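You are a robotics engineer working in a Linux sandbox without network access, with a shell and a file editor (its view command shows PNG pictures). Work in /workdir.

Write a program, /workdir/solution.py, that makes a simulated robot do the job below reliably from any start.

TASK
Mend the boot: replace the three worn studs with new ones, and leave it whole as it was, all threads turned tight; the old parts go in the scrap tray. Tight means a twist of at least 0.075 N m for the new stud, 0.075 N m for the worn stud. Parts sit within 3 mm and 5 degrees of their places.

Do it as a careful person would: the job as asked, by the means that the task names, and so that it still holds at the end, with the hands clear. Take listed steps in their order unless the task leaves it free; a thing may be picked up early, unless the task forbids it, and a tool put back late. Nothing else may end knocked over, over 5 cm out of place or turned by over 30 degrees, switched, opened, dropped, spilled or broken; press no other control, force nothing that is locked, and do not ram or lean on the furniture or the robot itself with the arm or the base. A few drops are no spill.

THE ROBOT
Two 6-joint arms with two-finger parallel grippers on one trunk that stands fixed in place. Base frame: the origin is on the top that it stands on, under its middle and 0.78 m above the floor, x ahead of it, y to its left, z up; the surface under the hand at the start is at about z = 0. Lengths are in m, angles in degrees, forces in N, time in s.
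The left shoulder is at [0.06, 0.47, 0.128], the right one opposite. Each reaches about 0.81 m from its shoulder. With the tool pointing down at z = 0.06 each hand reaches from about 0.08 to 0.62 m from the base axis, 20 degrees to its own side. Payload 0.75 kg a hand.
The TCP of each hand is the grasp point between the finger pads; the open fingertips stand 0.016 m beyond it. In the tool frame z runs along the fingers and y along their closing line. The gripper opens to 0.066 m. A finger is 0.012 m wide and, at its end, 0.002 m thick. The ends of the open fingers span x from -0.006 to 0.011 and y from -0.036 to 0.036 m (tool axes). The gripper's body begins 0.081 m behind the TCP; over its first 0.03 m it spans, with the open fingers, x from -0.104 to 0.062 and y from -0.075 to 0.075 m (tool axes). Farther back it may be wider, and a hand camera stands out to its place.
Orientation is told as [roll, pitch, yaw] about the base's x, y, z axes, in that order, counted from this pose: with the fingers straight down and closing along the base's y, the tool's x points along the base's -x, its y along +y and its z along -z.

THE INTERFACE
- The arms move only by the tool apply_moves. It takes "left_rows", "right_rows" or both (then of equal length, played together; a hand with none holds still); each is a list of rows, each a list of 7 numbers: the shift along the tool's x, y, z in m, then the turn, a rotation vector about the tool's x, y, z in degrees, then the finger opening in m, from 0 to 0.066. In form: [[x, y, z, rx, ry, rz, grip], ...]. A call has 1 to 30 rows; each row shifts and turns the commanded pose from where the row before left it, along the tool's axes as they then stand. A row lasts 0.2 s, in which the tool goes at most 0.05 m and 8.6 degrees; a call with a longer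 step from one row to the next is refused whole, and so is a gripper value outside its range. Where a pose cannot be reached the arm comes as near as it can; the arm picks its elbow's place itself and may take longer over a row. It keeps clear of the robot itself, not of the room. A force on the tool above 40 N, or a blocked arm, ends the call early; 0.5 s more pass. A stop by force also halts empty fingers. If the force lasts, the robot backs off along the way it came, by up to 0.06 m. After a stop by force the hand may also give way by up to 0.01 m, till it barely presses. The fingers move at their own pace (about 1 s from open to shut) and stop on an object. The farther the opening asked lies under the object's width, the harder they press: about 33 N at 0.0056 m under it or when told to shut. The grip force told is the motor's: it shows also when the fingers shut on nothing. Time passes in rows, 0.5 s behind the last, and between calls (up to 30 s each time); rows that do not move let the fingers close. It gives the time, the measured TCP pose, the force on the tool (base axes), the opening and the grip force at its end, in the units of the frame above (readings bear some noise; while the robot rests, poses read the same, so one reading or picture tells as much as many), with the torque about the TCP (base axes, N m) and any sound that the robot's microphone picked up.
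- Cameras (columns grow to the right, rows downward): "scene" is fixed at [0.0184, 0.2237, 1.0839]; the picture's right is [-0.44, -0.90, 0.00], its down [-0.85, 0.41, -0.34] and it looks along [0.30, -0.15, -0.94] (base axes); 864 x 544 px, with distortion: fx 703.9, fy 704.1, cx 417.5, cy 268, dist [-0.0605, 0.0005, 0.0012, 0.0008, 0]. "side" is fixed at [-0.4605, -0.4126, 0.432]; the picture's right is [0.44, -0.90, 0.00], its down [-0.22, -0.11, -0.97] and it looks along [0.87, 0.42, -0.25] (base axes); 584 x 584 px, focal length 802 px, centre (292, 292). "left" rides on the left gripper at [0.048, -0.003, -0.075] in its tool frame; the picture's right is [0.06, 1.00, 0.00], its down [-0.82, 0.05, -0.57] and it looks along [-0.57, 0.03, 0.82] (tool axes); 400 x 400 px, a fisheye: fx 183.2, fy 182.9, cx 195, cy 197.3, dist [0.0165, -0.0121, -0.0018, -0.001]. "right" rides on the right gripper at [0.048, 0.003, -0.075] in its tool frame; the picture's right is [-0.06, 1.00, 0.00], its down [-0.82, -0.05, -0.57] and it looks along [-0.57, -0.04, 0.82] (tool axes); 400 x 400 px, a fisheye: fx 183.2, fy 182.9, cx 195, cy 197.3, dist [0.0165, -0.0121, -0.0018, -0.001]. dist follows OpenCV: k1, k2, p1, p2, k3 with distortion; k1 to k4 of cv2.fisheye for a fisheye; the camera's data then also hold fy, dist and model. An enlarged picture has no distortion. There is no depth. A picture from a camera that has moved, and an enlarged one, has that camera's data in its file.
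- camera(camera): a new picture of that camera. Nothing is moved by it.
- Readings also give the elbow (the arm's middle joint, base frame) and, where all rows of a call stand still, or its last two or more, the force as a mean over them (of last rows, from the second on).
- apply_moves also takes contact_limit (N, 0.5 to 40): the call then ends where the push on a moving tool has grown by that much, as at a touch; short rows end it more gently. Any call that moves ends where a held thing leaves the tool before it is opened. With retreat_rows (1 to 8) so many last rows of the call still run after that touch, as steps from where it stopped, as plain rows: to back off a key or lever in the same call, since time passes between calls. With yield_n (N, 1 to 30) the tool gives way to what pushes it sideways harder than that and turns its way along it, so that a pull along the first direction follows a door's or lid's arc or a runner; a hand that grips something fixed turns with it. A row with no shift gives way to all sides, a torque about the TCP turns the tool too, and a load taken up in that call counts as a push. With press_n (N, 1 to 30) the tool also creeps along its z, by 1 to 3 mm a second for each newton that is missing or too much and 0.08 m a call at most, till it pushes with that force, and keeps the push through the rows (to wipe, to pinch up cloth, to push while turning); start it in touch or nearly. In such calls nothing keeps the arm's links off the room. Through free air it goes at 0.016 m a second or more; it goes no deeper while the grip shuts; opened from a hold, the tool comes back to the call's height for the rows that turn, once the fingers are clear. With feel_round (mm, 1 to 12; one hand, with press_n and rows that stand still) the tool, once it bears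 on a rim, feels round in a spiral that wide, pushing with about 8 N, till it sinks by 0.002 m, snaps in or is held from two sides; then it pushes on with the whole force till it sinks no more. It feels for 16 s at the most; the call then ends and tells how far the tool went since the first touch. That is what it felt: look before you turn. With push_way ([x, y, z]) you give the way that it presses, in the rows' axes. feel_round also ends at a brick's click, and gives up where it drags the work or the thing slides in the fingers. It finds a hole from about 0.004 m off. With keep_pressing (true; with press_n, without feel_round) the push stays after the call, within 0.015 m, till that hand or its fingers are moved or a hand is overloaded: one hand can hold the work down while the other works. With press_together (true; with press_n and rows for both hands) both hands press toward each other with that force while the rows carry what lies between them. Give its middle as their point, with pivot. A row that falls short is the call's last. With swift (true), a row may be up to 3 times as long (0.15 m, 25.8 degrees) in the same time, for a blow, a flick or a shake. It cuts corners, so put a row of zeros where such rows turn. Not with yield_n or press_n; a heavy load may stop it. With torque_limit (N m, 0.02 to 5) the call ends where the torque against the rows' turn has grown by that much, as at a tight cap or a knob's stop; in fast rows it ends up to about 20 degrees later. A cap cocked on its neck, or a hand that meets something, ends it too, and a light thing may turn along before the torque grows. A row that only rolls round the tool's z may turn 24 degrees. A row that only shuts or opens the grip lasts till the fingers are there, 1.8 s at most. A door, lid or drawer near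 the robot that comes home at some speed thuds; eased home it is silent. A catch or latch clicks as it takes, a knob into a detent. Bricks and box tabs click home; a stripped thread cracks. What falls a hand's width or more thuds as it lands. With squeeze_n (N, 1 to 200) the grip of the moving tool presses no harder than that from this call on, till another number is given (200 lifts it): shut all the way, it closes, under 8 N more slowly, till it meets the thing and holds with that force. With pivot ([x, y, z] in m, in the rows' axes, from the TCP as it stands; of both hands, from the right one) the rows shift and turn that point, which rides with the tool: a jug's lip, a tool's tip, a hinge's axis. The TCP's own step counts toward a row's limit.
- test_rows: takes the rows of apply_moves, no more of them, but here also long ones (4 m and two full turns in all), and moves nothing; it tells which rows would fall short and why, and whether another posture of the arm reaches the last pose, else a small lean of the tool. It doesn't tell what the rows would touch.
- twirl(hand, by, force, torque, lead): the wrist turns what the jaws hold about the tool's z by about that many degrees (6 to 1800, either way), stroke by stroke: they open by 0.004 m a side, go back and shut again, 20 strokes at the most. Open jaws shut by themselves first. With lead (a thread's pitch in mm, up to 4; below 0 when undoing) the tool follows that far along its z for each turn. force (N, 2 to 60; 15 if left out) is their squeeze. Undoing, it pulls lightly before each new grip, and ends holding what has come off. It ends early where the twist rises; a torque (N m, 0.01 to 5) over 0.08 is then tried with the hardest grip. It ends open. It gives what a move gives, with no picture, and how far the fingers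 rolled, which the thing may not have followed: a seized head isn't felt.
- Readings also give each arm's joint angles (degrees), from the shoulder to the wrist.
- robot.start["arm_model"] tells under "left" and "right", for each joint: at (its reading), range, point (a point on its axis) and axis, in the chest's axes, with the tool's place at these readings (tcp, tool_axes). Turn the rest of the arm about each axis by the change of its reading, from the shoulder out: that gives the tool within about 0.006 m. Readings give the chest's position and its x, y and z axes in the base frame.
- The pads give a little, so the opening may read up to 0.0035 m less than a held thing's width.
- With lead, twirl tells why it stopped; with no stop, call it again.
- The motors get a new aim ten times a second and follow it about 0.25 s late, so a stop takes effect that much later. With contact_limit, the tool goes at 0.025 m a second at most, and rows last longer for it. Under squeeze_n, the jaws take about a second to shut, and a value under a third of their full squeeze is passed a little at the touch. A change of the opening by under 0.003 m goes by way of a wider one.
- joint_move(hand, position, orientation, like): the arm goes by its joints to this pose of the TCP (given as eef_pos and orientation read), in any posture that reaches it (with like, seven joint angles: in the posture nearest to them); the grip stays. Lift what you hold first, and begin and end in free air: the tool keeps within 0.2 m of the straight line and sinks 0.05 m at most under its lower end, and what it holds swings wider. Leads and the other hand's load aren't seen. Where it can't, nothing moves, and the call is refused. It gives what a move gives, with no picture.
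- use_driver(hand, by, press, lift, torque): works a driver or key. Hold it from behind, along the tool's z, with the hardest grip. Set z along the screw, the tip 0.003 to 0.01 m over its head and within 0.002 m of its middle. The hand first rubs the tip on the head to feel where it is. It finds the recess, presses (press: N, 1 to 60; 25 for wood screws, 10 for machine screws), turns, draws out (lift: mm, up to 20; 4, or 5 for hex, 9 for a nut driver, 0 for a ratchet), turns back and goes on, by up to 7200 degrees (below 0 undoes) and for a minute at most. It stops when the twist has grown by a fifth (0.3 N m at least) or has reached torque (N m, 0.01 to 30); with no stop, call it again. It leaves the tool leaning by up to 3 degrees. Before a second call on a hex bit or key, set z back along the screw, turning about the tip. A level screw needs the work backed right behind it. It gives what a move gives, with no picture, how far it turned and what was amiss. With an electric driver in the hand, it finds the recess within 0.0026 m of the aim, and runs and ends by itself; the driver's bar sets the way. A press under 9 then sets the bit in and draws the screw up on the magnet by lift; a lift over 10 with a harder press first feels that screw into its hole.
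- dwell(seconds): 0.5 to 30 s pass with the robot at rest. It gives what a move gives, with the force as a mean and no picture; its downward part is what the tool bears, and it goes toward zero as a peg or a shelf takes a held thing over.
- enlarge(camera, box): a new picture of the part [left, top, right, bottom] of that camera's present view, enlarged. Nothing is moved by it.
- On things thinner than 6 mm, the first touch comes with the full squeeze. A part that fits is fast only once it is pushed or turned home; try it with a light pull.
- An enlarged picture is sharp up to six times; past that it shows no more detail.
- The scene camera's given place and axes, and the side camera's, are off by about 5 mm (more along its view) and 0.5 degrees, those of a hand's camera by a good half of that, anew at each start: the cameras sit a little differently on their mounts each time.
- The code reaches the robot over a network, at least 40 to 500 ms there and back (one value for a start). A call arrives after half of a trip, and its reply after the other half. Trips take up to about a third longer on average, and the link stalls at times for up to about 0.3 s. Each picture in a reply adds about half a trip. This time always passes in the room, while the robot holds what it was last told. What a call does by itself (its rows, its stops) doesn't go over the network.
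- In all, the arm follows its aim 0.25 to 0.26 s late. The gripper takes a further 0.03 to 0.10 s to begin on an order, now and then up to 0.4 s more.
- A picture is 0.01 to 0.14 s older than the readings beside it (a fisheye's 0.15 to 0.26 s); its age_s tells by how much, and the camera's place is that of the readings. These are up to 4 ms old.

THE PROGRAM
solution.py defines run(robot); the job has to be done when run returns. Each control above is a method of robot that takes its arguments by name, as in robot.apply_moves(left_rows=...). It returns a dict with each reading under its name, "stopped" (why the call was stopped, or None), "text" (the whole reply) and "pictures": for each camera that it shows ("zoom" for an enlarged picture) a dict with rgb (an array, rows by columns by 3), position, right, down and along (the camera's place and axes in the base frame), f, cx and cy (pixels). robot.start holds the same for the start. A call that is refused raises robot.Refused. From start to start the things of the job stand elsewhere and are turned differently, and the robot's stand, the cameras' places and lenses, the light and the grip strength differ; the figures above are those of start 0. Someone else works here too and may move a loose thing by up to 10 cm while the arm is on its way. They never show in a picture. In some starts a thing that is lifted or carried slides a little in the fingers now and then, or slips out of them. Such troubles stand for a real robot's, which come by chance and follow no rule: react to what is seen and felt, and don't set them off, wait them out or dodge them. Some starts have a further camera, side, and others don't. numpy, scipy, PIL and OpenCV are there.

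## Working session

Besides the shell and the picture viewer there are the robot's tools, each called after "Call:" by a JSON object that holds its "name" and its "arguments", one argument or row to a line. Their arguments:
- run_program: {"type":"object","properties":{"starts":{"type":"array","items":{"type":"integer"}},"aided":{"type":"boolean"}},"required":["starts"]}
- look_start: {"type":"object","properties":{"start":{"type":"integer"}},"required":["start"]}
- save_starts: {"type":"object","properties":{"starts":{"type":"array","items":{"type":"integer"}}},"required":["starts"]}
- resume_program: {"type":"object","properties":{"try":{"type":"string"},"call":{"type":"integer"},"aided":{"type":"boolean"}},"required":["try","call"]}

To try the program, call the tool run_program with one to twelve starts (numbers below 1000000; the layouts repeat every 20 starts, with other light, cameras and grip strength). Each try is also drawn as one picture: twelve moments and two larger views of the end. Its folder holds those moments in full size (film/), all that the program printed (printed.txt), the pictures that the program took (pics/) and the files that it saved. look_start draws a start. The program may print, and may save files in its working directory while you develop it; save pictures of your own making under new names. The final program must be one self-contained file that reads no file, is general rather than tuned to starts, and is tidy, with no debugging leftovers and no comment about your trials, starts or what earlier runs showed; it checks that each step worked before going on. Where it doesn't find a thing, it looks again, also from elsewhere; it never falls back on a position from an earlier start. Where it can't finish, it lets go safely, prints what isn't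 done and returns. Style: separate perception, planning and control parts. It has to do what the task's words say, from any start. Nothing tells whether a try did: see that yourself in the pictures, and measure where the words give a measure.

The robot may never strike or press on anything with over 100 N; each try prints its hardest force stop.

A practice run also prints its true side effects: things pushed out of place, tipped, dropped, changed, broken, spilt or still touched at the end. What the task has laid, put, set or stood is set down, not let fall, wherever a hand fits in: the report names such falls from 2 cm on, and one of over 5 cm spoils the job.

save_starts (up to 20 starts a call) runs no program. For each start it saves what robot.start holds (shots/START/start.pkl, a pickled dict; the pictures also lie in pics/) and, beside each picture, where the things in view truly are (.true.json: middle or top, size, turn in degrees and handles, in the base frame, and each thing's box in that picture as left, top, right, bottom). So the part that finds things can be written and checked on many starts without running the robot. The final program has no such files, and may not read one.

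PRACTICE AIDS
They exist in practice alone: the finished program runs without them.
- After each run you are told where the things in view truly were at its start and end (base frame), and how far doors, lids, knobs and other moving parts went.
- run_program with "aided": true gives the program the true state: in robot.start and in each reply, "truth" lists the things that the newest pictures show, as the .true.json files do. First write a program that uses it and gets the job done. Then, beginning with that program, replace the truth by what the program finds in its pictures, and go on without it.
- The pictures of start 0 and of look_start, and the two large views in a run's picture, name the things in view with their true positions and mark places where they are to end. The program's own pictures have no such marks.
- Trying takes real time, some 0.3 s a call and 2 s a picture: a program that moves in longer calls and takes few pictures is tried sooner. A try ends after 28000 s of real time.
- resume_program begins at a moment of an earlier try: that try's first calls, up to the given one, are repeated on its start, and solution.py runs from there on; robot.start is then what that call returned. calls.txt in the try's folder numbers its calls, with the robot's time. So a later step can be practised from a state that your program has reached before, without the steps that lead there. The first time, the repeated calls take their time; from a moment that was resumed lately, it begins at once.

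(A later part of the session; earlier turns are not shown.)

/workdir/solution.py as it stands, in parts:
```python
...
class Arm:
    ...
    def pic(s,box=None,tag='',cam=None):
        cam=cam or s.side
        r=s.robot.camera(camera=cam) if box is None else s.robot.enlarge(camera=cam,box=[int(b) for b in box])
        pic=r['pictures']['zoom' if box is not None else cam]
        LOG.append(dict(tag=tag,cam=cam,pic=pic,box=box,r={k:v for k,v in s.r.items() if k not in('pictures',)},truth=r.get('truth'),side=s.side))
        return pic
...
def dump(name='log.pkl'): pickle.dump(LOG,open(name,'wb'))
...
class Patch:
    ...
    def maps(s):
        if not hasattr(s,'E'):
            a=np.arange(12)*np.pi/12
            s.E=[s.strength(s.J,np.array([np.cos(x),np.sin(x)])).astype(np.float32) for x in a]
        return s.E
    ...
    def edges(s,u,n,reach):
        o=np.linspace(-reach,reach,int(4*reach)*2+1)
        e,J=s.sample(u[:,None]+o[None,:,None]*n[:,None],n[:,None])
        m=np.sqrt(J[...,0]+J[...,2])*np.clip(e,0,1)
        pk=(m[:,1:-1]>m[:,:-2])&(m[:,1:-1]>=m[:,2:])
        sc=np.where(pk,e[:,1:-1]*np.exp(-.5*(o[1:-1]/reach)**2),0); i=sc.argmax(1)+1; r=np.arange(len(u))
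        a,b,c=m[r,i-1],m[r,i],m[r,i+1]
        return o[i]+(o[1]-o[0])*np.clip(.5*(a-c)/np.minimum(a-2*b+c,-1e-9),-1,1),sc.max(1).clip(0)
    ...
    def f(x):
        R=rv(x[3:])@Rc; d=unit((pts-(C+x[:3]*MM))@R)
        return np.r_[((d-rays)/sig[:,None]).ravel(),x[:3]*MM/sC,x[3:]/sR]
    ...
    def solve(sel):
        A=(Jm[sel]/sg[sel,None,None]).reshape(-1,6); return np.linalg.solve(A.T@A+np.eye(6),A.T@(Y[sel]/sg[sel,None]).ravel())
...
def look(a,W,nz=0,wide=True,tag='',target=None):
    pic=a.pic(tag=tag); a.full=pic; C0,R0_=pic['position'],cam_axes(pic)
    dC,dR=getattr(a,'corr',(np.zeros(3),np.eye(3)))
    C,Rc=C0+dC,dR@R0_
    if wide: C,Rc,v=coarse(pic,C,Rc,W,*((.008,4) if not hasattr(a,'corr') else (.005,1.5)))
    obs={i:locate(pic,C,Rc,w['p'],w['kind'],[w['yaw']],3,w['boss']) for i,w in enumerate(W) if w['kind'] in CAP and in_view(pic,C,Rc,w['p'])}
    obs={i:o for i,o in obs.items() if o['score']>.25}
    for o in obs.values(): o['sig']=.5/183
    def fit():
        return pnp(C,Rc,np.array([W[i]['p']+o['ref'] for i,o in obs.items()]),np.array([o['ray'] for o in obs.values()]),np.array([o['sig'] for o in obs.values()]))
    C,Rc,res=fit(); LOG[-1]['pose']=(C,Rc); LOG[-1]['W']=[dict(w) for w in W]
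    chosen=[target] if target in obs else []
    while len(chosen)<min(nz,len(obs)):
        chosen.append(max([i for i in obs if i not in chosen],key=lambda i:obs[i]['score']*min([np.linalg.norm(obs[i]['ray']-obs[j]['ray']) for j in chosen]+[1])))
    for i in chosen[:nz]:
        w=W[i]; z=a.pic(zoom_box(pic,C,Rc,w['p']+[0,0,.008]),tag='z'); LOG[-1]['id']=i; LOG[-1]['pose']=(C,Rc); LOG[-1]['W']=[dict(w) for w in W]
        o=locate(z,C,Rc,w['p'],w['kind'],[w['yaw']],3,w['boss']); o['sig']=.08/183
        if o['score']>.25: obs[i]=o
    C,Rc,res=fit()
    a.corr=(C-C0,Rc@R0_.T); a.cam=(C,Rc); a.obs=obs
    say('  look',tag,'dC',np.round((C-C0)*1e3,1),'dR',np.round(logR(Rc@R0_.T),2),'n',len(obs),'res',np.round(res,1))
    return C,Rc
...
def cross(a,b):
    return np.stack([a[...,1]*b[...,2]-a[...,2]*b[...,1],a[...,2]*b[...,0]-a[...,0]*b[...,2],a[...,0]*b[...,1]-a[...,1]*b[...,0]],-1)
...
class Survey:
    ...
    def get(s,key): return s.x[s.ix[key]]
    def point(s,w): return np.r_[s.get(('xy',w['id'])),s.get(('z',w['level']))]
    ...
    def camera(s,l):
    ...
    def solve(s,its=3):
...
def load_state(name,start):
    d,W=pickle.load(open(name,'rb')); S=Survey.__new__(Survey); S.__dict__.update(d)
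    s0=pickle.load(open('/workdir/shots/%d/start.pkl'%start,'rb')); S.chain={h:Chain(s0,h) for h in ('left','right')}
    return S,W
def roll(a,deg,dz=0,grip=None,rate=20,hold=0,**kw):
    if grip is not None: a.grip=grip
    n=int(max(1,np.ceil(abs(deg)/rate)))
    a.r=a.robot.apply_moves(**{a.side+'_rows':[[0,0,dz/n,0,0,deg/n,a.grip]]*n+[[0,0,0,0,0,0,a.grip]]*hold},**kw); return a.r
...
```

```bash
cd /workdir && cat > src/1_geometry.py <<'E'
"""Mend a football boot: change its worn studs for new ones and put the old ones in the scrap tray.

Parts: geometry, perception (pictures -> things), estimation (things and arms in one frame),
planning (which hand, how it is held), control (moves and wrist strokes), and the job itself.
Lengths are in m and angles in degrees, except where a name or a comment says mm.
"""
import itertools
from dataclasses import dataclass, field

import cv2
import numpy as np
from scipy.ndimage import map_coordinates
from scipy.spatial.transform import Rotation


# ======================================================================================
# Geometry
# ======================================================================================

MM = 1e-3
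RAD = np.pi / 180
UP = np.array([0.0, 0.0, 1.0])
POINT_DOWN = np.diag([-1.0, 1.0, -1.0])     # the tool's axes at orientation zero


class Trouble(Exception):
    """A step that could not be done; the text says which."""


def norm(v):
    return np.linalg.norm(v, axis=-1)


def unit(v):
    return v / np.maximum(norm(v), 1e-12)[..., None]


def skew(v):
    return np.array([[0, -v[2], v[1]], [v[2], 0, -v[0]], [-v[1], v[0], 0]])


def turn(vector):
    """Rotation matrix of a rotation vector in degrees."""
    angle = np.sqrt(np.dot(vector, vector)) + 1e-12
    k = skew(np.asarray(vector) / angle)
    return np.eye(3) + np.sin(angle * RAD) * k + (1 - np.cos(angle * RAD)) * k @ k


def turn_vector(matrix):
    return Rotation.from_matrix(matrix).as_rotvec() / RAD


def turn_between(a, b):
    """The shortest rotation vector that takes direction a to direction b."""
    axis = np.cross(a, b)
    return unit(axis) * np.arctan2(norm(axis), np.dot(a, b)) / RAD


def wrap(angle, period=360):
    return (angle + period / 2) % period - period / 2


def orthonormal(columns):
    u, _, vt = np.linalg.svd(np.column_stack(columns).astype(float))
    return u @ vt


def level(xy, z):
    """Points given by x and y, at the height z."""
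    xy = np.asarray(xy, float)[..., :2]
    return np.concatenate([xy, np.full(xy.shape[:-1] + (1,), z)], -1)


@dataclass
class Pose:
    p: np.ndarray
    R: np.ndarray

    def __matmul__(self, other):
        if isinstance(other, Pose):
            return Pose(self.p + self.R @ other.p, self.R @ other.R)
        return self.p + np.asarray(other) @ self.R.T

    def inverse(self):
        return Pose(-self.R.T @ self.p, self.R.T)

    def shifted(self, by):
        return Pose(self.p + by, self.R)

    @staticmethod
    def about(point, vector):
        """A turn about an axis through the point."""
        R = turn(vector)
        return Pose(point - R @ point, R)


def read_tool(reading, side):
    angles = Rotation.from_euler("xyz", reading[side + "_orientation"], degrees=True)
    return Pose(np.array(reading[side + "_eef_pos"], float), angles.as_matrix() @ POINT_DOWN)


E
cat > src/2_perception.py <<'E'
# ======================================================================================
# Perception
# ======================================================================================

# The parts, in mm. A stud's origin lies on its axis, on the face that seats.
HEX_RADIUS, HEX_HEIGHT, SHANK_LENGTH, PITCH = 9.6, 9.6, 6.0, 1.0
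CAPS = {"new": (7.8, 5.3, 7.8), "worn": (7.75, 6.8, 2.0)}      # lower radius, upper radius, height
BOSS_RADIUS, INSERT_RADIUS = 9.85, 4.75
# Edges of the left or right finger, from its pad: the tip, and the two that run back from it.
FINGER_EDGES = [((8.43, 0, 16.5), (-1.16, 0, 16.6)), ((-1.16, 0, 16.6), (-8.28, 2.03, -3.5)),
                ((8.43, 2.7, 16.5), (12.07, 10.8, -1.5))]
# Hue range and least saturation.
COLOURS = {"red": (-14, 14, 0.34), "blue": (192, 232, 0.28), "yellow": (38, 58, 0.56)}


class View:
    """A picture with the pose of its camera, by default the pose that came with it."""

    def __init__(self, picture, pose=None):
        self.picture = picture
        self.rgb = picture["rgb"]
        self.size = np.array(self.rgb.shape[1::-1])
        self.focal = np.array([picture["f"], picture.get("fy", picture["f"])])
        self.centre = np.array([picture["cx"], picture["cy"]]) - 0.5
        self.pose = pose or Pose(np.array(picture["position"], float),
                                 orthonormal([picture[k] for k in ("right", "down", "along")]))

    def pixels(self, points):
        d = (points - self.pose.p) @ self.pose.R
        k = self.picture.get("dist")
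        if self.picture.get("model") == "fisheye":
            t = np.arctan2(norm(d[..., :2]), d[..., 2])
            q = unit(d[..., :2]) * (t * np.polyval([*k[3::-1], 1], t * t))[..., None]
        else:
            q = d[..., :2] / np.maximum(d[..., 2:], 1e-6)
            if k is not None:
                x, y = np.moveaxis(np.clip(q, -1.5, 1.5), -1, 0)
                r2 = x * x + y * y
                q = q * np.polyval([k[4], k[1], k[0], 1], r2)[..., None] + np.stack(
                    [2 * k[2] * x * y + k[3] * (r2 + 2 * x * x), k[2] * (r2 + 2 * y * y) + 2 * k[3] * x * y], -1)
        return q * self.focal + self.centre

    def shows(self, points, margin=2):
        u = self.pixels(points)
        ahead = unit(points - self.pose.p) @ self.pose.R[:, 2] > 0.42
        return ahead & (u > margin).all(-1) & (u < self.size - 1 - margin).all(-1)

    def colours(self, points):
        u = self.pixels(points).astype(np.float32)
        return cv2.remap(self.rgb, u[..., 0], u[..., 1], cv2.INTER_CUBIC, borderMode=cv2.BORDER_REPLICATE)

    def box(self, points, margin):
        """The part of the picture to enlarge so that it holds the points with a margin round them."""
        points = np.atleast_2d(points)
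        u = self.pixels(points)
        half = np.ptp(u, axis=0) / 2 + self.focal * margin / norm(points - self.pose.p).min()
        half = np.clip(half, self.size.min() / 12, self.size / 2)
        middle = np.clip((u.min(0) + u.max(0)) / 2, half, self.size - half)
        return [int(v) for v in (*(middle - half), *(middle + half))]


def meet_level(origin, direction, z):
    return origin + direction * (z - origin[2]) / direction[2]


# ---- Coloured things -----------------------------------------------------------------

class TopView:
    """A picture redrawn as a map of the level plane through a point."""

    def __init__(self, view, middle, half, step=0.002):
        self.step, self.z = step, middle[2]
        self.origin = middle[:2] - half
        n = int(2 * half / step) + 1
        points = self.points(np.stack(np.meshgrid(np.arange(n), np.arange(n)), -1))
        self.seen = view.shows(points)
        self.rgb = view.colours(points)

    def points(self, cells):
        return level(self.origin + np.asarray(cells) * self.step, self.z)

    def cells(self, points):
        return (np.asarray(points)[..., :2] - self.origin) / self.step

    def mask(self, colour):
        low, high, saturation = COLOURS[colour]
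        hsv = cv2.cvtColor(cv2.GaussianBlur(self.rgb, (0, 0), 0.7).astype(np.float32) / 255, cv2.COLOR_RGB2HSV)
        hue = abs(wrap(hsv[..., 0] - (low + high) / 2)) < (high - low) / 2
        return (hue & (hsv[..., 1] > saturation) & (hsv[..., 2] > 0.1) & self.seen).astype(np.uint8)

    def blobs(self, colour, width, length):
        """Outlines of that colour whose width and length lie in these ranges, the largest first."""
        mask = cv2.morphologyEx(self.mask(colour), cv2.MORPH_CLOSE, np.ones((3, 3), np.uint8))
        mask = cv2.morphologyEx(mask, cv2.MORPH_OPEN, np.ones((3, 3), np.uint8))
        outlines, _ = cv2.findContours(mask, cv2.RETR_EXTERNAL, cv2.CHAIN_APPROX_NONE)
        found = []
        for outline in sorted(outlines, key=cv2.contourArea, reverse=True):
            box = cv2.minAreaRect(outline)
            short, long = np.sort(box[1]) * self.step
            if width[0] < short < width[1] and length[0] < long < length[1] \
                    and cv2.contourArea(outline) > 0.55 * box[1][0] * box[1][1]:
                found.append(Blob(self.points(outline[:, 0]), self.points(cv2.boxPoints(box))))
        return found


@dataclass
class Blob:
    outline: np.ndarray
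    corners: np.ndarray

    @property
    def middle(self):
        return self.corners.mean(0)

    def depth_of(self, points):
        """How far the points lie inside the outline, seen from above (below zero: outside)."""
        outline = (self.outline[:, :2] / MM).astype(np.float32)
        return np.array([cv2.pointPolygonTest(outline, (float(x), float(y)), True)
                         for x, y in np.atleast_2d(points)[:, :2] / MM]) * MM


def find_sole(view, near):
    return next(iter(TopView(view, near, 0.45).blobs("red", (0.05, 0.16), (0.18, 0.40))), None)


def find_rack(view, near):
    blobs = TopView(view, near, 0.35).blobs("blue", (0.025, 0.07), (0.08, 0.22))
    return min(blobs, key=lambda b: norm(b.middle - near), default=None)


def find_tray(view, near):
    blobs = TopView(view, near, 0.35).blobs("yellow", (0.06, 0.115), (0.09, 0.155))
    return min(blobs, key=lambda b: norm(b.middle - near), default=None)


# ---- Studs and sockets, by their outlines --------------------------------------------

def circle(radius, z, count, start=0.0):
    a = start + np.arange(count) * 2 * np.pi / count
    return (np.stack([radius * np.cos(a), radius * np.sin(a), np.full(count, float(z))], 1),
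            np.stack([-np.sin(a), np.cos(a), 0 * a], 1))


def line(a, b, count):
    a, b = np.asarray(a, float), np.asarray(b, float)
    return a + (b - a) * (np.arange(count)[:, None] + 0.5) / count, np.tile(unit(b - a), (count, 1))


def hidden_by_cone(points, eye, r0, z0, r1, z1, sides):
    """Which points a many-sided cone stump hides from the eye."""
    a = (np.arange(sides) + 0.5) * 2 * np.pi / sides
    inner = np.cos(np.pi / sides)
    slope = (r0 - r1) * inner / (z1 - z0)
    normals = np.vstack([np.stack([np.cos(a), np.sin(a), np.full(sides, slope)], 1), UP, -UP])
    offsets = np.r_[np.full(sides, r0 * inner + slope * z0), z1, -z0]
    rate = unit(eye - points) @ normals.T
    t = (offsets - points @ normals.T) / np.where(abs(rate) < 1e-9, 1e-9, rate)
    return np.where(rate < 0, t, 0).max(1).clip(0) < np.where(rate >= 0, t, 1e9).min(1)


def edges_of(kind, eye, on_boss):
    """Points and tangents of the edges that an eye sees of a stud or socket, in its own frame, in mm."""
    parts = [circle(BOSS_RADIUS, 0, 40)] if on_boss else []
    if kind == "socket":
        parts.append(circle(INSERT_RADIUS, 0, 40))
        return tuple(np.vstack(column) for column in zip(*parts))
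    r0, r1, height = CAPS[kind]
    top = HEX_HEIGHT + height
    corners, _ = circle(HEX_RADIUS, HEX_HEIGHT, 6)
    down = -HEX_HEIGHT * UP
    for a, b in zip(corners, np.roll(corners, 1, 0)):
        parts += [line(a, b, 8), line(a, a + down, 6), line(a + down, b + down, 6)]
    parts.append(circle(r1, top, 32))
    grazing = (r0 - (r0 - r1) / height * (eye[2] - HEX_HEIGHT)) / max(norm(eye[:2]), 1e-9)
    if abs(grazing) < 0.97:
        for a in np.arctan2(eye[1], eye[0]) + np.arccos(grazing) * np.array([1, -1]):
            out = np.array([np.cos(a), np.sin(a), 0])
            parts.append(line(r0 * out + HEX_HEIGHT * UP, r1 * out + top * UP, max(2, int(height))))
    points, tangents = (np.vstack(column) for column in zip(*parts))
    hidden = (hidden_by_cone(points, eye, HEX_RADIUS - 0.1, 0, HEX_RADIUS - 0.1, HEX_HEIGHT - 0.05, 6)
              | hidden_by_cone(points, eye, r0 - 0.1, HEX_HEIGHT - 0.1, r1 - 0.1, top - 0.05, 24))
    return points[~hidden], tangents[~hidden]


def mark_of(kind):
    """The point of a stud or socket whose bearing the pictures give best, from its seat."""
    return UP * (HEX_HEIGHT + CAPS[kind][2] / 2) * MM if kind in CAPS else 0 * UP


def pixels_per_mm(view, point):
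    across = unit(np.cross(point - view.pose.p, view.pose.R[:, 1]))
    return norm(view.pixels(point + across * MM) - view.pixels(point))


class Patch:
    """The surroundings of a point, redrawn as if the camera looked right at it, with their edges."""

    def __init__(self, view, point, half_mm, scale):
        self.eye, self.scale = view.pose.p, scale                 # scale: pixels per mm
        self.distance = norm(point - self.eye)
        z = unit(point - self.eye)
        x = unit(np.cross(view.pose.R[:, 1], z))
        self.axes = np.column_stack([x, np.cross(z, x), z])
        self.focal, self.half = scale * self.distance / MM, int(half_mm * scale)
        self.grain = scale / pixels_per_mm(view, point)           # size of a picture's pixel here
        steps = np.arange(-self.half, self.half + 1)
        points = self.eye + self.ray(np.stack(np.meshgrid(steps, steps), -1))
        self.rgb, seen = view.colours(points), view.shows(points)
        smooth = cv2.GaussianBlur(np.sqrt(self.rgb.astype(np.float32) + 8), (0, 0), max(0.8, 0.5 * self.grain))
        gx, gy = (cv2.Sobel(smooth, -1, *order) / 8 * seen[..., None] for order in ((1, 0), (0, 1)))
        self.tensor = [(gx * gx).sum(2), (gx * gy).sum(2), (gy * gy).sum(2)]
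        contrast = np.sqrt(self.tensor[0] + self.tensor[2])[seen]
        self.faint = (np.percentile(contrast, 75) if seen.any() else 1) + 1e-3
        self.maps = {}

    def ray(self, offset):
        """Direction of the pixel that lies so far from the middle."""
        offset = np.asarray(offset) / self.focal
        return unit(np.concatenate([offset, np.ones_like(offset[..., :1])], -1)) @ self.axes.T

    def offsets(self, points):
        d = (points - self.eye) @ self.axes
        return self.focal * d[..., :2] / d[..., 2:]

    def draw(self, pose, points, tangents):
        """Edge points (mm, in the pose's frame) as places and normals in the patch, and which were kept."""
        u = self.offsets(pose @ (points * MM))
        along = self.offsets(pose @ ((points + 0.1 * tangents) * MM)) - u
        kept = norm(along) > 0.025 * self.scale
        return u[kept], unit(along[kept])[:, ::-1] * [-1, 1], kept

    def agreement(self, tensor, normal):
        """Near 1 where a clear edge has this normal, below 0 where one runs across it."""
        xx, xy, yy = tensor
        across = xx * normal[..., 0] ** 2 + 2 * xy * normal[..., 0] * normal[..., 1] + yy * normal[..., 1] ** 2
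        contrast = np.sqrt(xx + yy)
        return (2 * across - xx - yy) / (contrast + 1e-6) / (contrast + self.faint)

    def sample(self, u):
        return [map_coordinates(t, [u[..., 1] + self.half, u[..., 0] + self.half], order=1) for t in self.tensor]

    def search(self, u, normals, reach):
        """The mean agreement of an outline, for each shift of up to so many pixels."""
        total = np.zeros((2 * reach + 1, 2 * reach + 1), np.float32)
        bins = np.round(np.arctan2(normals[:, 1], normals[:, 0]) / np.pi * 12).astype(int) % 12
        for (x, y), k in zip(np.round(u).astype(int) + self.half, bins):
            if k not in self.maps:
                a = k * np.pi / 12
                self.maps[k] = self.agreement(self.tensor, np.array([np.cos(a), np.sin(a)])).astype(np.float32)
            if min(x, y) >= reach and max(x, y) + reach <= 2 * self.half:
                total += self.maps[k][y - reach:y + reach + 1, x - reach:x + reach + 1]
        return total / len(u)

    def nearest_edges(self, u, normals, reach):
        """For each point, how far along its normal the best edge lies, and how good that is."""
        steps = np.linspace(-reach, reach, int(4 * reach) * 2 + 1)
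        tensor = self.sample(u[:, None] + steps[None, :, None] * normals[:, None])
        agree = self.agreement(tensor, normals[:, None])
        height = np.sqrt(tensor[0] + tensor[2]) * np.clip(agree, 0, 1)
        ridge = (height[:, 1:-1] > height[:, :-2]) & (height[:, 1:-1] >= height[:, 2:])
        merit = np.where(ridge, agree[:, 1:-1] * np.exp(-0.5 * (steps[1:-1] / reach) ** 2), 0)
        best = merit.argmax(1) + 1
        a, b, c = (height[np.arange(len(u)), best + k] for k in (-1, 0, 1))
        fine = np.clip(0.5 * (a - c) / np.minimum(a - 2 * b + c, -1e-9), -1, 1)
        return steps[best] + (steps[1] - steps[0]) * fine, merit.max(1).clip(0)


def peaks(scores, least, apart, count):
    """The best separate maxima of a search, as (score, shift)."""
    rows, columns = np.nonzero((scores >= cv2.dilate(scores, np.ones((apart, apart)))) & (scores > least))
    best = np.argsort(-scores[rows, columns])[:count]
    return [(scores[rows[k], columns[k]], np.array([columns[k], rows[k]]) - len(scores) // 2) for k in best]


@dataclass
class Sighting:
    kind: str
    pose: Pose          # of the seat, at the distance that the outline's size gives
    score: float

    @property
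    def mark(self):
        return self.pose @ mark_of(self.kind)

    @property
    def yaw(self):
        return np.arctan2(self.pose.R[1, 0], self.pose.R[0, 0]) / RAD % 60


def locate(view, guess, kind, on_boss, window_mm, spins=(0,), size_spread=0.015, tilt_spread=0.05):
    """Fit the outline of a stud or socket near a guessed pose, first trying it at each of the spins."""
    mark = mark_of(kind)
    native = pixels_per_mm(view, guess @ mark)
    patch = Patch(view, guess @ mark, 22 + window_mm, float(np.clip(1.5 * native, 2.5, 6)))

    def outline(pose):
        points, tangents = edges_of(kind, pose.inverse() @ patch.eye / MM, on_boss)
        u, normals, kept = patch.draw(pose, points, tangents)
        return u, normals, points[kept] * MM

    starts = []
    for spin in spins:
        pose = guess @ Pose.about(mark, spin * np.ones(3) * (UP if np.isscalar(spin) else 1))
        scores = patch.search(*outline(pose)[:2], int(window_mm * patch.scale))
        starts += [(score, shift, pose.R) for score, shift in peaks(scores, -1, 3, 1)]
    _, shift, R = max(starts, key=lambda start: start[0])

    state = np.r_[shift, np.zeros(4)]           # shift in the patch, growth, turn about its own axes
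    noise = max(0.2, 0.25 / native) * patch.scale
    prior = np.r_[0.01, 0.01, (noise / np.array([size_spread, tilt_spread, tilt_spread, 8])) ** 2]

    def pose_of(x):
        axes = R @ turn(x[3:])
        return Pose(patch.eye + patch.ray(x[:2]) * patch.distance / (1 + x[2]) - axes @ mark, axes)

    for step in range(6):
        pose = pose_of(state)
        u, normals, points = outline(pose)
        reach = max(0.9, 0.9 / native) if step < 3 else max(0.6, 0.7 / native)
        gap, quality = patch.nearest_edges(u, normals, reach * patch.scale)
        slopes = np.column_stack([((patch.offsets(pose_of(state + 0.01 * e) @ points) - u) * normals).sum(1) / 0.01
                                  for e in np.eye(6)])
        change = np.zeros(6)
        for _ in range(4):
            weight = quality / (1 + ((gap - slopes @ change) / noise) ** 2)
            change = np.linalg.solve(slopes.T @ (slopes * weight[:, None]) + np.diag(prior),
                                     slopes.T @ (weight * gap) - prior * state * [0, 0, 1, 1, 1, 0])
        state = state + change
    u, normals, _ = outline(pose_of(state))
    score = float(patch.agreement(patch.sample(u), normals).mean())
    debug_patch(patch, u, "%s %.2f s%.3f" % (kind, score, state[2]))  #DEV
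    return Sighting(kind, pose_of(state), score)


ANY_SPIN = tuple(np.arange(0, 60, 10.0))


def candidates(view, guess, kind, on_boss, window_mm, spins=(0,), count=5):
    """Roughly where such a thing may be within a wide window, as (score, direction from the camera)."""
    patch = Patch(view, guess @ mark_of(kind), 20 + window_mm, 1.5)
    scores = []
    for spin in spins:
        pose = Pose(guess.p, guess.R @ turn(spin * UP))
        u, normals, _ = patch.draw(pose, *edges_of(kind, pose.inverse() @ patch.eye / MM, on_boss))
        scores.append(patch.search(u, normals, int(1.5 * window_mm)))
    return [(score, patch.ray(shift)) for score, shift in peaks(np.max(scores, 0), 0.15, 13, count)]


def scan(view, blob, kinds, on_boss, least=0.42):
    """All studs or sockets of these kinds that stand within a blob."""
    z, eye = blob.middle[2], view.pose.p
    low, high = blob.outline.min(0), blob.outline.max(0)
    tiles = [np.array([x, y, z]) for x in np.arange(low[0] + 0.03, high[0] + 0.03, 0.06)
             for y in np.arange(low[1] + 0.03, high[1] + 0.03, 0.06)]
    rough = [(score, meet_level(eye, ray, z + mark_of(kind)[2]) - mark_of(kind))
             for tile in tiles if blob.depth_of(tile)[0] > -0.045 for kind in kinds
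             for score, ray in candidates(view, Pose(tile, np.eye(3)), kind, on_boss, 38, ANY_SPIN, 3)]
    tried, found = [], []
    for score, seat in sorted(rough, key=lambda r: -r[0]):
        if score < 0.55 * least or blob.depth_of(seat)[0] < -0.006 or not view.shows(seat, 15) \
                or any(norm(seat - other) < 0.008 for other in tried):
            continue
        tried.append(seat)
        fits = [locate(view, Pose(seat, np.eye(3)), kind, on_boss, 6, ANY_SPIN, 0.06) for kind in kinds]
        found.append(max(fits, key=lambda fit: fit.score))
    kept = []
    for fit in sorted(found, key=lambda f: -f.score):
        place = meet_level(eye, fit.pose.p - eye, z)
        if fit.score > least and all(norm(place - other) > 0.02 for other, _ in kept):
            kept.append((place, fit))
    return [fit for _, fit in kept]


def locate_finger(view, opening, sign):
    """Where a finger shows in a view posed in the tool's frame: (its point, its direction, score)."""
    parts = [line(a, b, 14) for a, b in FINGER_EDGES]
    points, tangents = (np.vstack(column) * [1, sign, 1] for column in zip(*parts))
    pad = Pose(np.array([0, sign * opening / 2, 0]), np.eye(3))
    middle = pad @ (points.mean(0) * MM)
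    patch = Patch(view, middle, 34, 4)
    u, normals, _ = patch.draw(pad, points, tangents)
    score, shift = peaks(patch.search(u, normals, 44), -1, 3, 1)[0]
    for _ in range(3):
        moved = pad.shifted(patch.eye + patch.ray(shift) * patch.distance - middle)
        u, normals, _ = patch.draw(moved, points, tangents)
        gap, quality = patch.nearest_edges(u, normals, 3.0)
        weight = quality / (1 + gap ** 2)
        shift = shift + np.linalg.lstsq(normals * weight[:, None], gap * weight, rcond=None)[0]
    debug_patch(patch, u, "finger %.2f" % score)  #DEV
    return middle, patch.ray(shift), score


E
cat > src/dev.py <<'E'
import pickle, os
np.set_printoptions(precision=1, suppress=True, linewidth=200)
DBG = []
def say(*a):
    with open('out.txt', 'a') as f: f.write(' '.join(('%.3g' % x) if isinstance(x, float) else str(x) for x in a) + '\n')
def debug_patch(patch, u, text):
    im = patch.rgb; k = 300 / im.shape[0]; im = cv2.resize(im, (300, 300), interpolation=cv2.INTER_CUBIC)
    for q in u: cv2.circle(im, tuple(int(v) for v in np.round(((q + patch.half + .5) * k - .5) * 16)), 10, (0, 255, 0), -1, cv2.LINE_AA, 4)
    cv2.putText(im, text, (2, 16), 0, .55, (255, 255, 0)); DBG.append(im)
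    del DBG[:-400]
def sheet(name, ims=None, cols=8, sz=190):
    from PIL import Image
    ims = DBG if ims is None else ims
    W = Image.new('RGB', (cols * sz, max(1, (len(ims) + cols - 1) // cols) * sz))
    for i, im in enumerate(ims): W.paste(Image.fromarray(im).resize((sz, sz), Image.LANCZOS), ((i % cols) * sz, (i // cols) * sz))
    W.save(name)
def near(r, p, rad=.03):
    return [(t['name'][:4], t['centre'], t['yaw'], t['tilt']) for t in r.get('truth', []) if 'stud' in t['name'] and np.linalg.norm(np.array(t['centre'][:2]) - p[:2]) < rad]
E
cat > dev/c1.py <<'E'
def run(robot):
    r=robot.start; rows={}
    for h,sg in (('left',1),('right',-1)):
        T=read_tool(r,h); d=T.R.T@(np.array([.3,sg*.47,.33])-T.p)/16; rows[h+'_rows']=[[*map(float,d),0,0,0,.066]]*16
    robot.apply_moves(**rows)
    pic=robot.camera(camera='scene')['pictures']['scene']; v=View(pic); P=[pic]
    sole=find_sole(v,np.array([.35,0,.13])); rack=find_rack(v,level(sole.middle,.03))
    for b in (sole,rack): P.append(robot.enlarge(camera='scene',box=v.box(b.outline,.015))['pictures']['zoom'])
    pickle.dump(P,open('d.pkl','wb'))
E
cat src/1_geometry.py src/2_perception.py src/dev.py dev/c1.py > solution.py
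cat > /tmp/t.py <<'E'
import sys; sys.path.insert(0,'/workdir')
from solution import *
dy={0:0,2:0,6:0,9:0,13:0,10:.05,19:.15,16:.2}
for i in range(20):
    s=pickle.load(open('shots/%d/start.pkl'%i,'rb')); v=View(s['pictures']['scene']); d=np.array([0,dy.get(i,.1),0])
    so=find_sole(v,np.array([.35,0,.13])); m=so.middle if so else np.array([.38,0,0]); ra=find_rack(v,level(m,.026)); tr=find_tray(v,level(m,.03))
    print(i,[None if b is None else ((b.middle-d)[:2]*1e3,np.sort([norm(b.corners[0]-b.corners[1]),norm(b.corners[2]-b.corners[1])])*1e3) for b in (so,ra,tr)].__repr__().replace('array',''))
E
python3 /tmp/t.py
```

```text
0 [(([375., -56.]), ([110., 276.])), (([245.,  53.]), ([ 40., 138.])), (([ 257.4, -178.5]), ([ 91.6, 126.6]))]
1 [(([373., -65.]), ([110., 278.])), (([243.,  43.]), ([ 40., 136.])), (([ 258., -189.]), ([ 90., 124.]))]
2 [(([399., -85.]), ([110., 282.])), (([269.2,  23.2]), ([ 39.3, 140.1])), (([ 283., -212.]), ([ 88., 126.]))]
3 [(([376., -61.]), ([108., 278.])), None, (([ 266.1, -175.2]), ([ 79.2, 112. ]))]
4 [(([386., -57.]), ([108., 282.])), (([257.,  44.]), ([ 38., 122.])), (([ 275., -168.]), ([78., 94.]))]
5 [(([379., -71.]), ([106., 278.])), (([251.,  39.]), ([ 40., 140.])), None]
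6 [(([388., -62.]), ([108., 280.])), (([262.,  47.]), ([ 40., 138.])), None]
7 [(([400., -65.]), ([108., 286.])), (([274.,  45.]), ([ 40., 140.])), None]
8 [(([381., -63.]), ([106., 270.])), (([256.9,  45.1]), ([ 39.6, 136.8])), (([ 267., -183.]), ([ 88., 124.]))]
9 [(([381., -66.]), ([110., 280.])), (([254.,  42.]), ([ 38., 136.])), (([ 266., -183.]), ([ 86., 106.]))]
10 [(([398., -71.]), ([108., 278.])), (([271.,  36.]), ([ 38., 138.])), (([ 283., -193.]), ([ 86., 120.]))]
11 [(([378., -73.]), ([108., 278.])), (([253.,  35.]), ([ 38., 136.])), None]
12 [(([390., -70.]), ([112., 280.])), (([260.3,  39. ]), ([ 38.9, 138.5])), (([ 273., -202.]), ([ 86., 116.]))]
13 [(([379., -69.]), ([110., 278.])), (([249.,  40.]), ([ 40., 134.])), (([ 262., -192.]), ([ 94., 126.]))]
14 [(([384.9, -76.4]), ([108.1, 281.6])), (([250.9,  23.6]), ([ 40., 120.])), None]
15 [(([392., -66.]), ([108., 280.])), (([263.,  38.]), ([ 38., 128.])), (([ 258.9, -175.1]), ([ 64.9, 105.5]))]
16 [(([379., -68.]), ([110., 284.])), (([249.,  41.]), ([ 40., 138.])), (([ 264., -189.]), ([ 90., 126.]))]
17 [(([386., -61.]), ([108., 278.])), (([257.2,  47. ]), ([ 40.7, 140.4])), (([ 273., -185.]), ([ 90., 128.]))]
18 [(([379., -40.]), ([110., 252.])), (([249.,  56.]), ([ 40., 136.])), (([ 264., -175.]), ([ 94., 126.]))]
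19 [(([383., -55.]), ([110., 286.])), (([251.,  53.]), ([ 40., 140.])), (([ 267., -180.]), ([ 92., 126.]))]
```

Call:
{"name": "run_program", "arguments": {
  "starts": [22,43,67,90,117,158],
  "aided": true
}}

```text
start 22: the program ran to its end; ended at 6 s after 4 calls; force stops 0; side effects: none; picture: runs/013_start22/film.png
truly, at the start (base frame, m): new stud middle [0.405, 0.035, 0.148], turned 180.0 degrees; new stud middle [0.255, 0.09, 0.032], turned 180.0 degrees; new stud middle [0.255, 0.043, 0.032], turned 180.0 degrees; new stud middle [0.35, -0.091, 0.148], turned 180.0 degrees; new stud middle [0.412, -0.151, 0.148], turned 180.0 degrees; new stud middle [0.255, -0.004, 0.032], turned 180.0 degrees; worn stud middle [0.36, 0.035, 0.145], turned 180.0 degrees; worn stud middle [0.414, -0.091, 0.145], turned 180.0 degrees; worn stud middle [0.352, -0.151, 0.145], turned 180.0 degrees; scrap tray top [0.268, -0.19, 0.016], turned 180.0 degrees; black football boot middle [0.383, -0.071, 0.078], turned 180.0 degrees; scrap tray middle [0.268, -0.19, 0.023], turned 180.0 degrees; iron last middle [0.33, -0.07, 0.051], turned 180.0 degrees; loafer middle [0.36, -0.42, 0.042], turned 0.0 degrees; sponge middle [0.29, 0.3, 0.016]; spray bottle trigger middle [0.616, 0.262, 0.225], turned to -0.0 degrees (shut 0.0, open 20.0)
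truly, at the end (base frame, m): new stud middle [0.405, 0.035, 0.148], turned 180.0 degrees; new stud middle [0.255, 0.09, 0.032], turned 180.0 degrees; new stud middle [0.255, 0.043, 0.032], turned 180.0 degrees; new stud middle [0.35, -0.091, 0.148], turned 180.0 degrees; new stud middle [0.412, -0.151, 0.148], turned 180.0 degrees; new stud middle [0.255, -0.004, 0.032], turned 180.0 degrees; worn stud middle [0.36, 0.035, 0.145], turned 180.0 degrees; worn stud middle [0.414, -0.091, 0.145], turned 180.0 degrees; worn stud middle [0.352, -0.151, 0.145], turned 180.0 degrees; scrap tray top [0.268, -0.19, 0.016], turned 180.0 degrees; loafer middle [0.36, -0.42, 0.042], turned 0.0 degrees; loafer middle [0.36, -0.54, 0.042], turned 0.0 degrees; microfibre cloth middle [0.37, 0.57, 0.006]; sponge middle [0.29, 0.3, 0.016]; nail brush middle [0.45, 0.3, 0.017], turned 10.0 degrees; spray bottle trigger middle [0.616, 0.262, 0.225], turned to -0.0 degrees (shut 0.0, open 20.0)
truly, parts that move: spray bottle trigger turns from 0 (shut) to 20 (open) degrees: -0 at the start, -0 to -0 on the way, -0 at the end

start 43: the program ran to its end; ended at 5 s after 4 calls; force stops 0; side effects: none; picture: runs/013_start43/film.png
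truly, at the start (base frame, m): new stud middle [0.405, 0.135, 0.148], turned 180.0 degrees; new stud middle [0.255, 0.19, 0.032], turned 180.0 degrees; new stud middle [0.255, 0.143, 0.032], turned 180.0 degrees; new stud middle [0.35, 0.009, 0.148], turned 180.0 degrees; new stud middle [0.412, -0.051, 0.148], turned 180.0 degrees; new stud middle [0.255, 0.096, 0.032], turned 180.0 degrees; worn stud middle [0.36, 0.135, 0.145], turned 180.0 degrees; worn stud middle [0.414, 0.009, 0.145], turned 180.0 degrees; worn stud middle [0.352, -0.051, 0.145], turned 180.0 degrees; scrap tray top [0.268, -0.09, 0.016], turned 180.0 degrees; black football boot middle [0.383, 0.029, 0.078], turned 180.0 degrees; scrap tray middle [0.268, -0.09, 0.023], turned 180.0 degrees; iron last middle [0.33, 0.03, 0.051], turned 180.0 degrees; loafer middle [0.36, -0.32, 0.042], turned 0.0 degrees; sponge middle [0.29, 0.4, 0.016]; spray bottle trigger middle [0.616, 0.362, 0.225], turned to -0.0 degrees (shut 0.0, open 20.0)
truly, at the end (base frame, m): new stud middle [0.405, 0.135, 0.148], turned 180.0 degrees; new stud middle [0.255, 0.19, 0.032], turned 180.0 degrees; new stud middle [0.255, 0.143, 0.032], turned 180.0 degrees; new stud middle [0.35, 0.009, 0.148], turned 180.0 degrees; new stud middle [0.412, -0.051, 0.148], turned 180.0 degrees; new stud middle [0.255, 0.096, 0.032], turned 180.0 degrees; worn stud middle [0.36, 0.135, 0.145], turned 180.0 degrees; worn stud middle [0.414, 0.009, 0.145], turned 180.0 degrees; worn stud middle [0.352, -0.051, 0.145], turned 180.0 degrees; scrap tray top [0.268, -0.09, 0.016], turned 180.0 degrees; loafer middle [0.36, -0.44, 0.042], turned 0.0 degrees; sponge middle [0.29, 0.4, 0.016]; loafer middle [0.36, -0.32, 0.042],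 turned 0.0 degrees; nail brush middle [0.45, 0.4, 0.017], turned 10.0 degrees; spray bottle trigger middle [0.616, 0.362, 0.225], turned to -0.0 degrees (shut 0.0, open 20.0); microfibre cloth middle [0.37, 0.67, 0.006]
truly, parts that move: spray bottle trigger turns from 0 (shut) to 20 (open) degrees: -0 at the start, -0 to -0 on the way, -0 at the end

start 67: the program ran to its end; ended at 4 s after 4 calls; force stops 0; side effects: none; picture: runs/013_start67/film.png
truly, at the start (base frame, m): new stud middle [0.405, 0.135, 0.148], turned 180.0 degrees; new stud middle [0.255, 0.19, 0.032], turned 180.0 degrees; new stud middle [0.255, 0.143, 0.032], turned 180.0 degrees; new stud middle [0.35, 0.009, 0.148], turned 180.0 degrees; new stud middle [0.412, -0.051, 0.148], turned 180.0 degrees; new stud middle [0.255, 0.096, 0.032], turned 180.0 degrees; worn stud middle [0.36, 0.135, 0.145], turned 180.0 degrees; worn stud middle [0.414, 0.009, 0.145], turned 180.0 degrees; worn stud middle [0.352, -0.051, 0.145], turned 180.0 degrees; scrap tray top [0.268, -0.09, 0.016], turned 180.0 degrees; black football boot middle [0.383, 0.029, 0.078], turned 180.0 degrees; scrap tray middle [0.268, -0.09, 0.023], turned 180.0 degrees; iron last middle [0.33, 0.03, 0.051], turned 180.0 degrees; sponge middle [0.29, 0.4, 0.016]; spray bottle trigger middle [0.616, 0.363, 0.225], turned to -0.0 degrees (shut 0.0, open 20.0); loafer middle [0.36, -0.32, 0.042], turned 0.0 degrees
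truly, at the end (base frame, m): new stud middle [0.405, 0.135, 0.148], turned 180.0 degrees; new stud middle [0.255, 0.19, 0.032], turned 180.0 degrees; new stud middle [0.255, 0.143, 0.032], turned 180.0 degrees; new stud middle [0.35, 0.009, 0.148], turned 180.0 degrees; new stud middle [0.412, -0.051, 0.148], turned 180.0 degrees; new stud middle [0.255, 0.096, 0.032], turned 180.0 degrees; worn stud middle [0.36, 0.135, 0.145], turned 180.0 degrees; worn stud middle [0.414, 0.009, 0.145], turned 180.0 degrees; worn stud middle [0.352, -0.051, 0.145], turned 180.0 degrees; scrap tray top [0.268, -0.09, 0.016], turned 180.0 degrees; loafer middle [0.36, -0.44, 0.042], turned 0.0 degrees; sponge middle [0.29, 0.4, 0.016]; loafer middle [0.36, -0.32, 0.042], turned 0.0 degrees; spray bottle trigger middle [0.616, 0.363, 0.225], turned to -0.0 degrees (shut 0.0, open 20.0); nail brush middle [0.45, 0.4, 0.017], turned 10.0 degrees; microfibre cloth middle [0.37, 0.67, 0.006]
truly, parts that move: spray bottle trigger turns from 0 (shut) to 20 (open) degrees: -0 at the start, -0 to -0 on the way, -0 at the end

start 90: the program ran to its end; ended at 5 s after 4 calls; force stops 0; side effects: none; picture: runs/013_start90/film.png
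truly, at the start (base frame, m): new stud middle [0.405, 0.085, 0.148], turned 180.0 degrees; new stud middle [0.255, 0.14, 0.032], turned 180.0 degrees; new stud middle [0.255, 0.093, 0.032], turned 180.0 degrees; new stud middle [0.35, -0.041, 0.148], turned 180.0 degrees; new stud middle [0.412, -0.101, 0.148], turned 180.0 degrees; new stud middle [0.255, 0.046, 0.032], turned 180.0 degrees; worn stud middle [0.36, 0.085, 0.145], turned 180.0 degrees; worn stud middle [0.414, -0.041, 0.145], turned 180.0 degrees; worn stud middle [0.352, -0.101, 0.145], turned 180.0 degrees; scrap tray top [0.268, -0.14, 0.016], turned 180.0 degrees; black football boot middle [0.383, -0.021, 0.078], turned 180.0 degrees; scrap tray middle [0.268, -0.14, 0.023], turned 180.0 degrees; iron last middle [0.33, -0.02, 0.051], turned 180.0 degrees; sponge middle [0.29, 0.35, 0.016]; loafer middle [0.36, -0.37, 0.042], turned 0.0 degrees; spray bottle trigger middle [0.616, 0.312, 0.225], turned to -0.0 degrees (shut 0.0, open 20.0)
truly, at the end (base frame, m): new stud middle [0.405, 0.085, 0.148], turned 180.0 degrees; new stud middle [0.255, 0.14, 0.032], turned 180.0 degrees; new stud middle [0.255, 0.093, 0.032], turned 180.0 degrees; new stud middle [0.35, -0.041, 0.148], turned 180.0 degrees; new stud middle [0.412, -0.101, 0.148], turned 180.0 degrees; new stud middle [0.255, 0.046, 0.032], turned 180.0 degrees; worn stud middle [0.36, 0.085, 0.145], turned 180.0 degrees; worn stud middle [0.414, -0.041, 0.145], turned 180.0 degrees; worn stud middle [0.352, -0.101, 0.145], turned 180.0 degrees; scrap tray top [0.268, -0.14, 0.016], turned 180.0 degrees; loafer middle [0.36, -0.49, 0.042], turned 0.0 degrees; loafer middle [0.36, -0.37, 0.042], turned 0.0 degrees; sponge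 middle [0.29, 0.35, 0.016]; microfibre cloth middle [0.37, 0.62, 0.006]; nail brush middle [0.45, 0.35, 0.017], turned 10.0 degrees; spray bottle trigger middle [0.616, 0.312, 0.225], turned to -0.0 degrees (shut 0.0, open 20.0)
truly, parts that move: spray bottle trigger turns from 0 (shut) to 20 (open) degrees: -0 at the start, -0 to -0 on the way, -0 at the end

start 117: the program ran to its end; ended at 5 s after 4 calls; force stops 0; side effects: none; picture: runs/013_start117/film.png
truly, at the start (base frame, m): new stud middle [0.405, 0.135, 0.148], turned 180.0 degrees; new stud middle [0.255, 0.19, 0.032], turned 180.0 degrees; new stud middle [0.255, 0.143, 0.032], turned 180.0 degrees; new stud middle [0.35, 0.009, 0.148], turned 180.0 degrees; new stud middle [0.412, -0.051, 0.148], turned 180.0 degrees; new stud middle [0.255, 0.096, 0.032], turned 180.0 degrees; worn stud middle [0.36, 0.135, 0.145], turned 180.0 degrees; worn stud middle [0.414, 0.009, 0.145], turned 180.0 degrees; worn stud middle [0.352, -0.051, 0.145], turned 180.0 degrees; scrap tray top [0.268, -0.09, 0.016], turned 180.0 degrees; black football boot middle [0.383, 0.029, 0.078], turned 180.0 degrees; scrap tray middle [0.268, -0.09, 0.023], turned 180.0 degrees; iron last middle [0.33, 0.03, 0.051], turned 180.0 degrees; loafer middle [0.36, -0.32, 0.042], turned 0.0 degrees; sponge middle [0.29, 0.4, 0.016]; nail brush middle [0.45, 0.4, 0.017], turned 10.0 degrees
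truly, at the end (base frame, m): new stud middle [0.405, 0.135, 0.148], turned 180.0 degrees; new stud middle [0.255, 0.19, 0.032], turned 180.0 degrees; new stud middle [0.255, 0.143, 0.032], turned 180.0 degrees; new stud middle [0.35, 0.009, 0.148], turned 180.0 degrees; new stud middle [0.412, -0.051, 0.148], turned 180.0 degrees; new stud middle [0.255, 0.096, 0.032], turned 180.0 degrees; worn stud middle [0.36, 0.135, 0.145], turned 180.0 degrees; worn stud middle [0.414, 0.009, 0.145], turned 180.0 degrees; worn stud middle [0.352, -0.051, 0.145], turned 180.0 degrees; scrap tray top [0.268, -0.09, 0.016], turned 180.0 degrees; loafer middle [0.36, -0.44, 0.042], turned 0.0 degrees; sponge middle [0.29, 0.4, 0.016]; loafer middle [0.36, -0.32, 0.042], turned 0.0 degrees; nail brush middle [0.45, 0.4, 0.017], turned 10.0 degrees; microfibre cloth middle [0.37, 0.67, 0.006]; water jug middle [0.635, 0.52, 0.09], turned -70.0 degrees

start 158: the program ran to its end; ended at 4 s after 4 calls; force stops 0; side effects: none; picture: runs/013_start158/film.png
truly, at the start (base frame, m): new stud middle [0.405, 0.135, 0.148], turned 180.0 degrees; new stud middle [0.255, 0.19, 0.032], turned 180.0 degrees; new stud middle [0.255, 0.143, 0.032], turned 180.0 degrees; new stud middle [0.35, 0.009, 0.148], turned 180.0 degrees; new stud middle [0.412, -0.051, 0.148], turned 180.0 degrees; new stud middle [0.255, 0.096, 0.032], turned 180.0 degrees; worn stud middle [0.36, 0.135, 0.145], turned 180.0 degrees; worn stud middle [0.414, 0.009, 0.145], turned 180.0 degrees; worn stud middle [0.352, -0.051, 0.145], turned 180.0 degrees; scrap tray top [0.268, -0.09, 0.016], turned 180.0 degrees; black football boot middle [0.383, 0.029, 0.078], turned 180.0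 degrees; scrap tray middle [0.268, -0.09, 0.023], turned 180.0 degrees; iron last middle [0.33, 0.03, 0.051], turned 180.0 degrees; loafer middle [0.36, -0.32, 0.042], turned 0.0 degrees; sponge middle [0.29, 0.4, 0.016]; nail brush middle [0.45, 0.4, 0.017], turned 10.0 degrees
truly, at the end (base frame, m): new stud middle [0.405, 0.135, 0.148], turned 180.0 degrees; new stud middle [0.255, 0.19, 0.032], turned 180.0 degrees; new stud middle [0.255, 0.143, 0.032], turned 180.0 degrees; new stud middle [0.35, 0.009, 0.148], turned 180.0 degrees; new stud middle [0.412, -0.051, 0.148], turned 180.0 degrees; new stud middle [0.255, 0.096, 0.032], turned 180.0 degrees; worn stud middle [0.36, 0.135, 0.145], turned 180.0 degrees; worn stud middle [0.414, 0.009, 0.145], turned 180.0 degrees; worn stud middle [0.352, -0.051, 0.145], turned 180.0 degrees; scrap tray top [0.268, -0.09, 0.016], turned 180.0 degrees; loafer middle [0.36, -0.44, 0.042], turned 0.0 degrees; sponge middle [0.29, 0.4, 0.016]; loafer middle [0.36, -0.32, 0.042], turned 0.0 degrees; nail brush middle [0.45, 0.4, 0.017], turned 10.0 degrees; microfibre cloth middle [0.37, 0.67, 0.006]; water jug middle [0.635, 0.52, 0.09], turned -70.0 degrees
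```

```bash
cd /workdir && cat > /tmp/t.py <<'E'
import sys,glob,time; sys.path.insert(0,'/workdir')
exec(''.join(open('src/'+f).read() for f in ('1_geometry.py','2_perception.py','dev.py')))
ims=[]
for f in sorted(glob.glob('runs/013_*/d.pkl')):
    P=pickle.load(open(f,'rb')); v=View(P[0]); t=time.time()
    sole=find_sole(v,np.array([.35,0,.13])); rack=find_rack(v,level(sole.middle,.03)); tr=find_tray(v,level(sole.middle,.03))
    print(f,P[1]['rgb'].shape,P[2]['rgb'].shape,round(P[1]['f']),round(P[2]['f']),tr.middle*1e3)
    for b,p,kinds,boss in ((sole,P[1],('new','worn','socket'),True),(rack,P[2],('new',),False)):
        DBG.clear(); F=scan(View(p),b,kinds,boss,.25)
        print('  ',' '.join('%s %.2f z%.0f y%.0f |'%(s.kind,s.score,s.pose.p[2]*1e3,s.yaw) for s in F),round(time.time()-t,1))
        ims.append(cv2.resize(p['rgb'],(300,300)))
sheet('/tmp/m.png',ims,6,250)
E
python3 /tmp/t.py
```

```text
runs/013_start117/d.pkl (544, 864, 3) (544, 864, 3) 2391 4190 [266. -93.  30.]
   new 0.72 z127 y29 | new 0.68 z124 y31 | worn 0.67 z135 y30 | new 0.66 z126 y32 | worn 0.66 z137 y29 | worn 0.60 z130 y28 | 6.2
   new 0.84 z23 y30 | new 0.80 z26 y30 | new 0.77 z19 y31 | new 0.25 z20 y50 | 7.2
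runs/013_start158/d.pkl (544, 864, 3) (544, 864, 3) 2227 4143 [265. -85.  30.]
   new 0.74 z114 y31 | new 0.67 z116 y32 | worn 0.66 z124 y31 | new 0.62 z124 y31 | worn 0.62 z123 y31 | worn 0.58 z117 y30 | 5.5
   new 0.80 z19 y30 | new 0.77 z17 y30 | new 0.76 z19 y30 | 6.3
runs/013_start22/d.pkl (544, 864, 3) (544, 864, 3) 2215 3864 [ 268. -195.   30.]
   new 0.81 z135 y29 | new 0.78 z137 y29 | new 0.78 z132 y29 | worn 0.77 z126 y30 | worn 0.71 z129 y30 | worn 0.65 z132 y30 | 7.7
   new 0.77 z23 y30 | new 0.77 z24 y30 | new 0.72 z27 y30 | 8.8
runs/013_start43/d.pkl (544, 864, 3) (544, 864, 3) 1524 2886 [266.5 -88.9  30. ]
   new 0.72 z123 y31 | worn 0.65 z134 y30 | new 0.65 z132 y32 | new 0.63 z135 y33 | worn 0.62 z134 y29 | worn 0.62 z135 y31 | 6.8
   new 0.80 z30 y30 | new 0.79 z31 y30 | new 0.78 z29 y30 | new 0.27 z30 y31 | 7.8
runs/013_start67/d.pkl (544, 864, 3) (544, 864, 3) 2178 4055 [267. -97.  30.]
   new 0.78 z126 y31 | new 0.76 z127 y27 | new 0.76 z125 y27 | worn 0.73 z118 y29 | worn 0.72 z130 y30 | 7.5
   new 0.77 z22 y29 | new 0.77 z20 y30 | new 0.76 z25 y29 | 8.6
runs/013_start90/d.pkl (544, 864, 3) (544, 864, 3) 2091 3903 [ 272. -147.   30.]
   new 0.80 z127 y29 | new 0.78 z128 y30 | new 0.75 z129 y30 | worn 0.74 z120 y30 | worn 0.69 z129 y29 | worn 0.65 z127 y30 | 7.6
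   new 0.74 z19 y30 | new 0.73 z19 y30 | new 0.72 z21 y30 | 8.8
```

```bash
cd /workdir && cat > /tmp/t2.py <<'E'
import sys,glob,time; sys.path.insert(0,'/workdir')
exec(''.join(open('src/'+f).read() for f in ('1_geometry.py','2_perception.py','dev.py')))
P=pickle.load(open('runs/013_start67/d.pkl','rb')); v=View(P[0])
sole=find_sole(v,np.array([.35,0,.13])); F=scan(View(P[1]),sole,('new','worn','socket'),True,.25)
print([(s.kind,s.pose.p*1e3) for s in F]); print(len(DBG))
from PIL import Image
sheet('/tmp/a.png',DBG[:18],9,150); a=Image.open('/tmp/a.png'); W=Image.new('RGB',(1350,300+400)); W.paste(a); W.paste(Image.fromarray(P[1]['rgb']).resize((635,400)),(0,300)); W.save('/tmp/m.png')
E
python3 /tmp/t2.py
```

```text
[('new', array([403. , 129.2, 125.8])), ('new', array([409.1, -60. , 126.7])), ('new', array([346.3,   1.6, 125.4])), ('worn', array([410.7,   0.8, 118.5])), ('worn', array([348.5, -59.2, 129.8]))]
54
```

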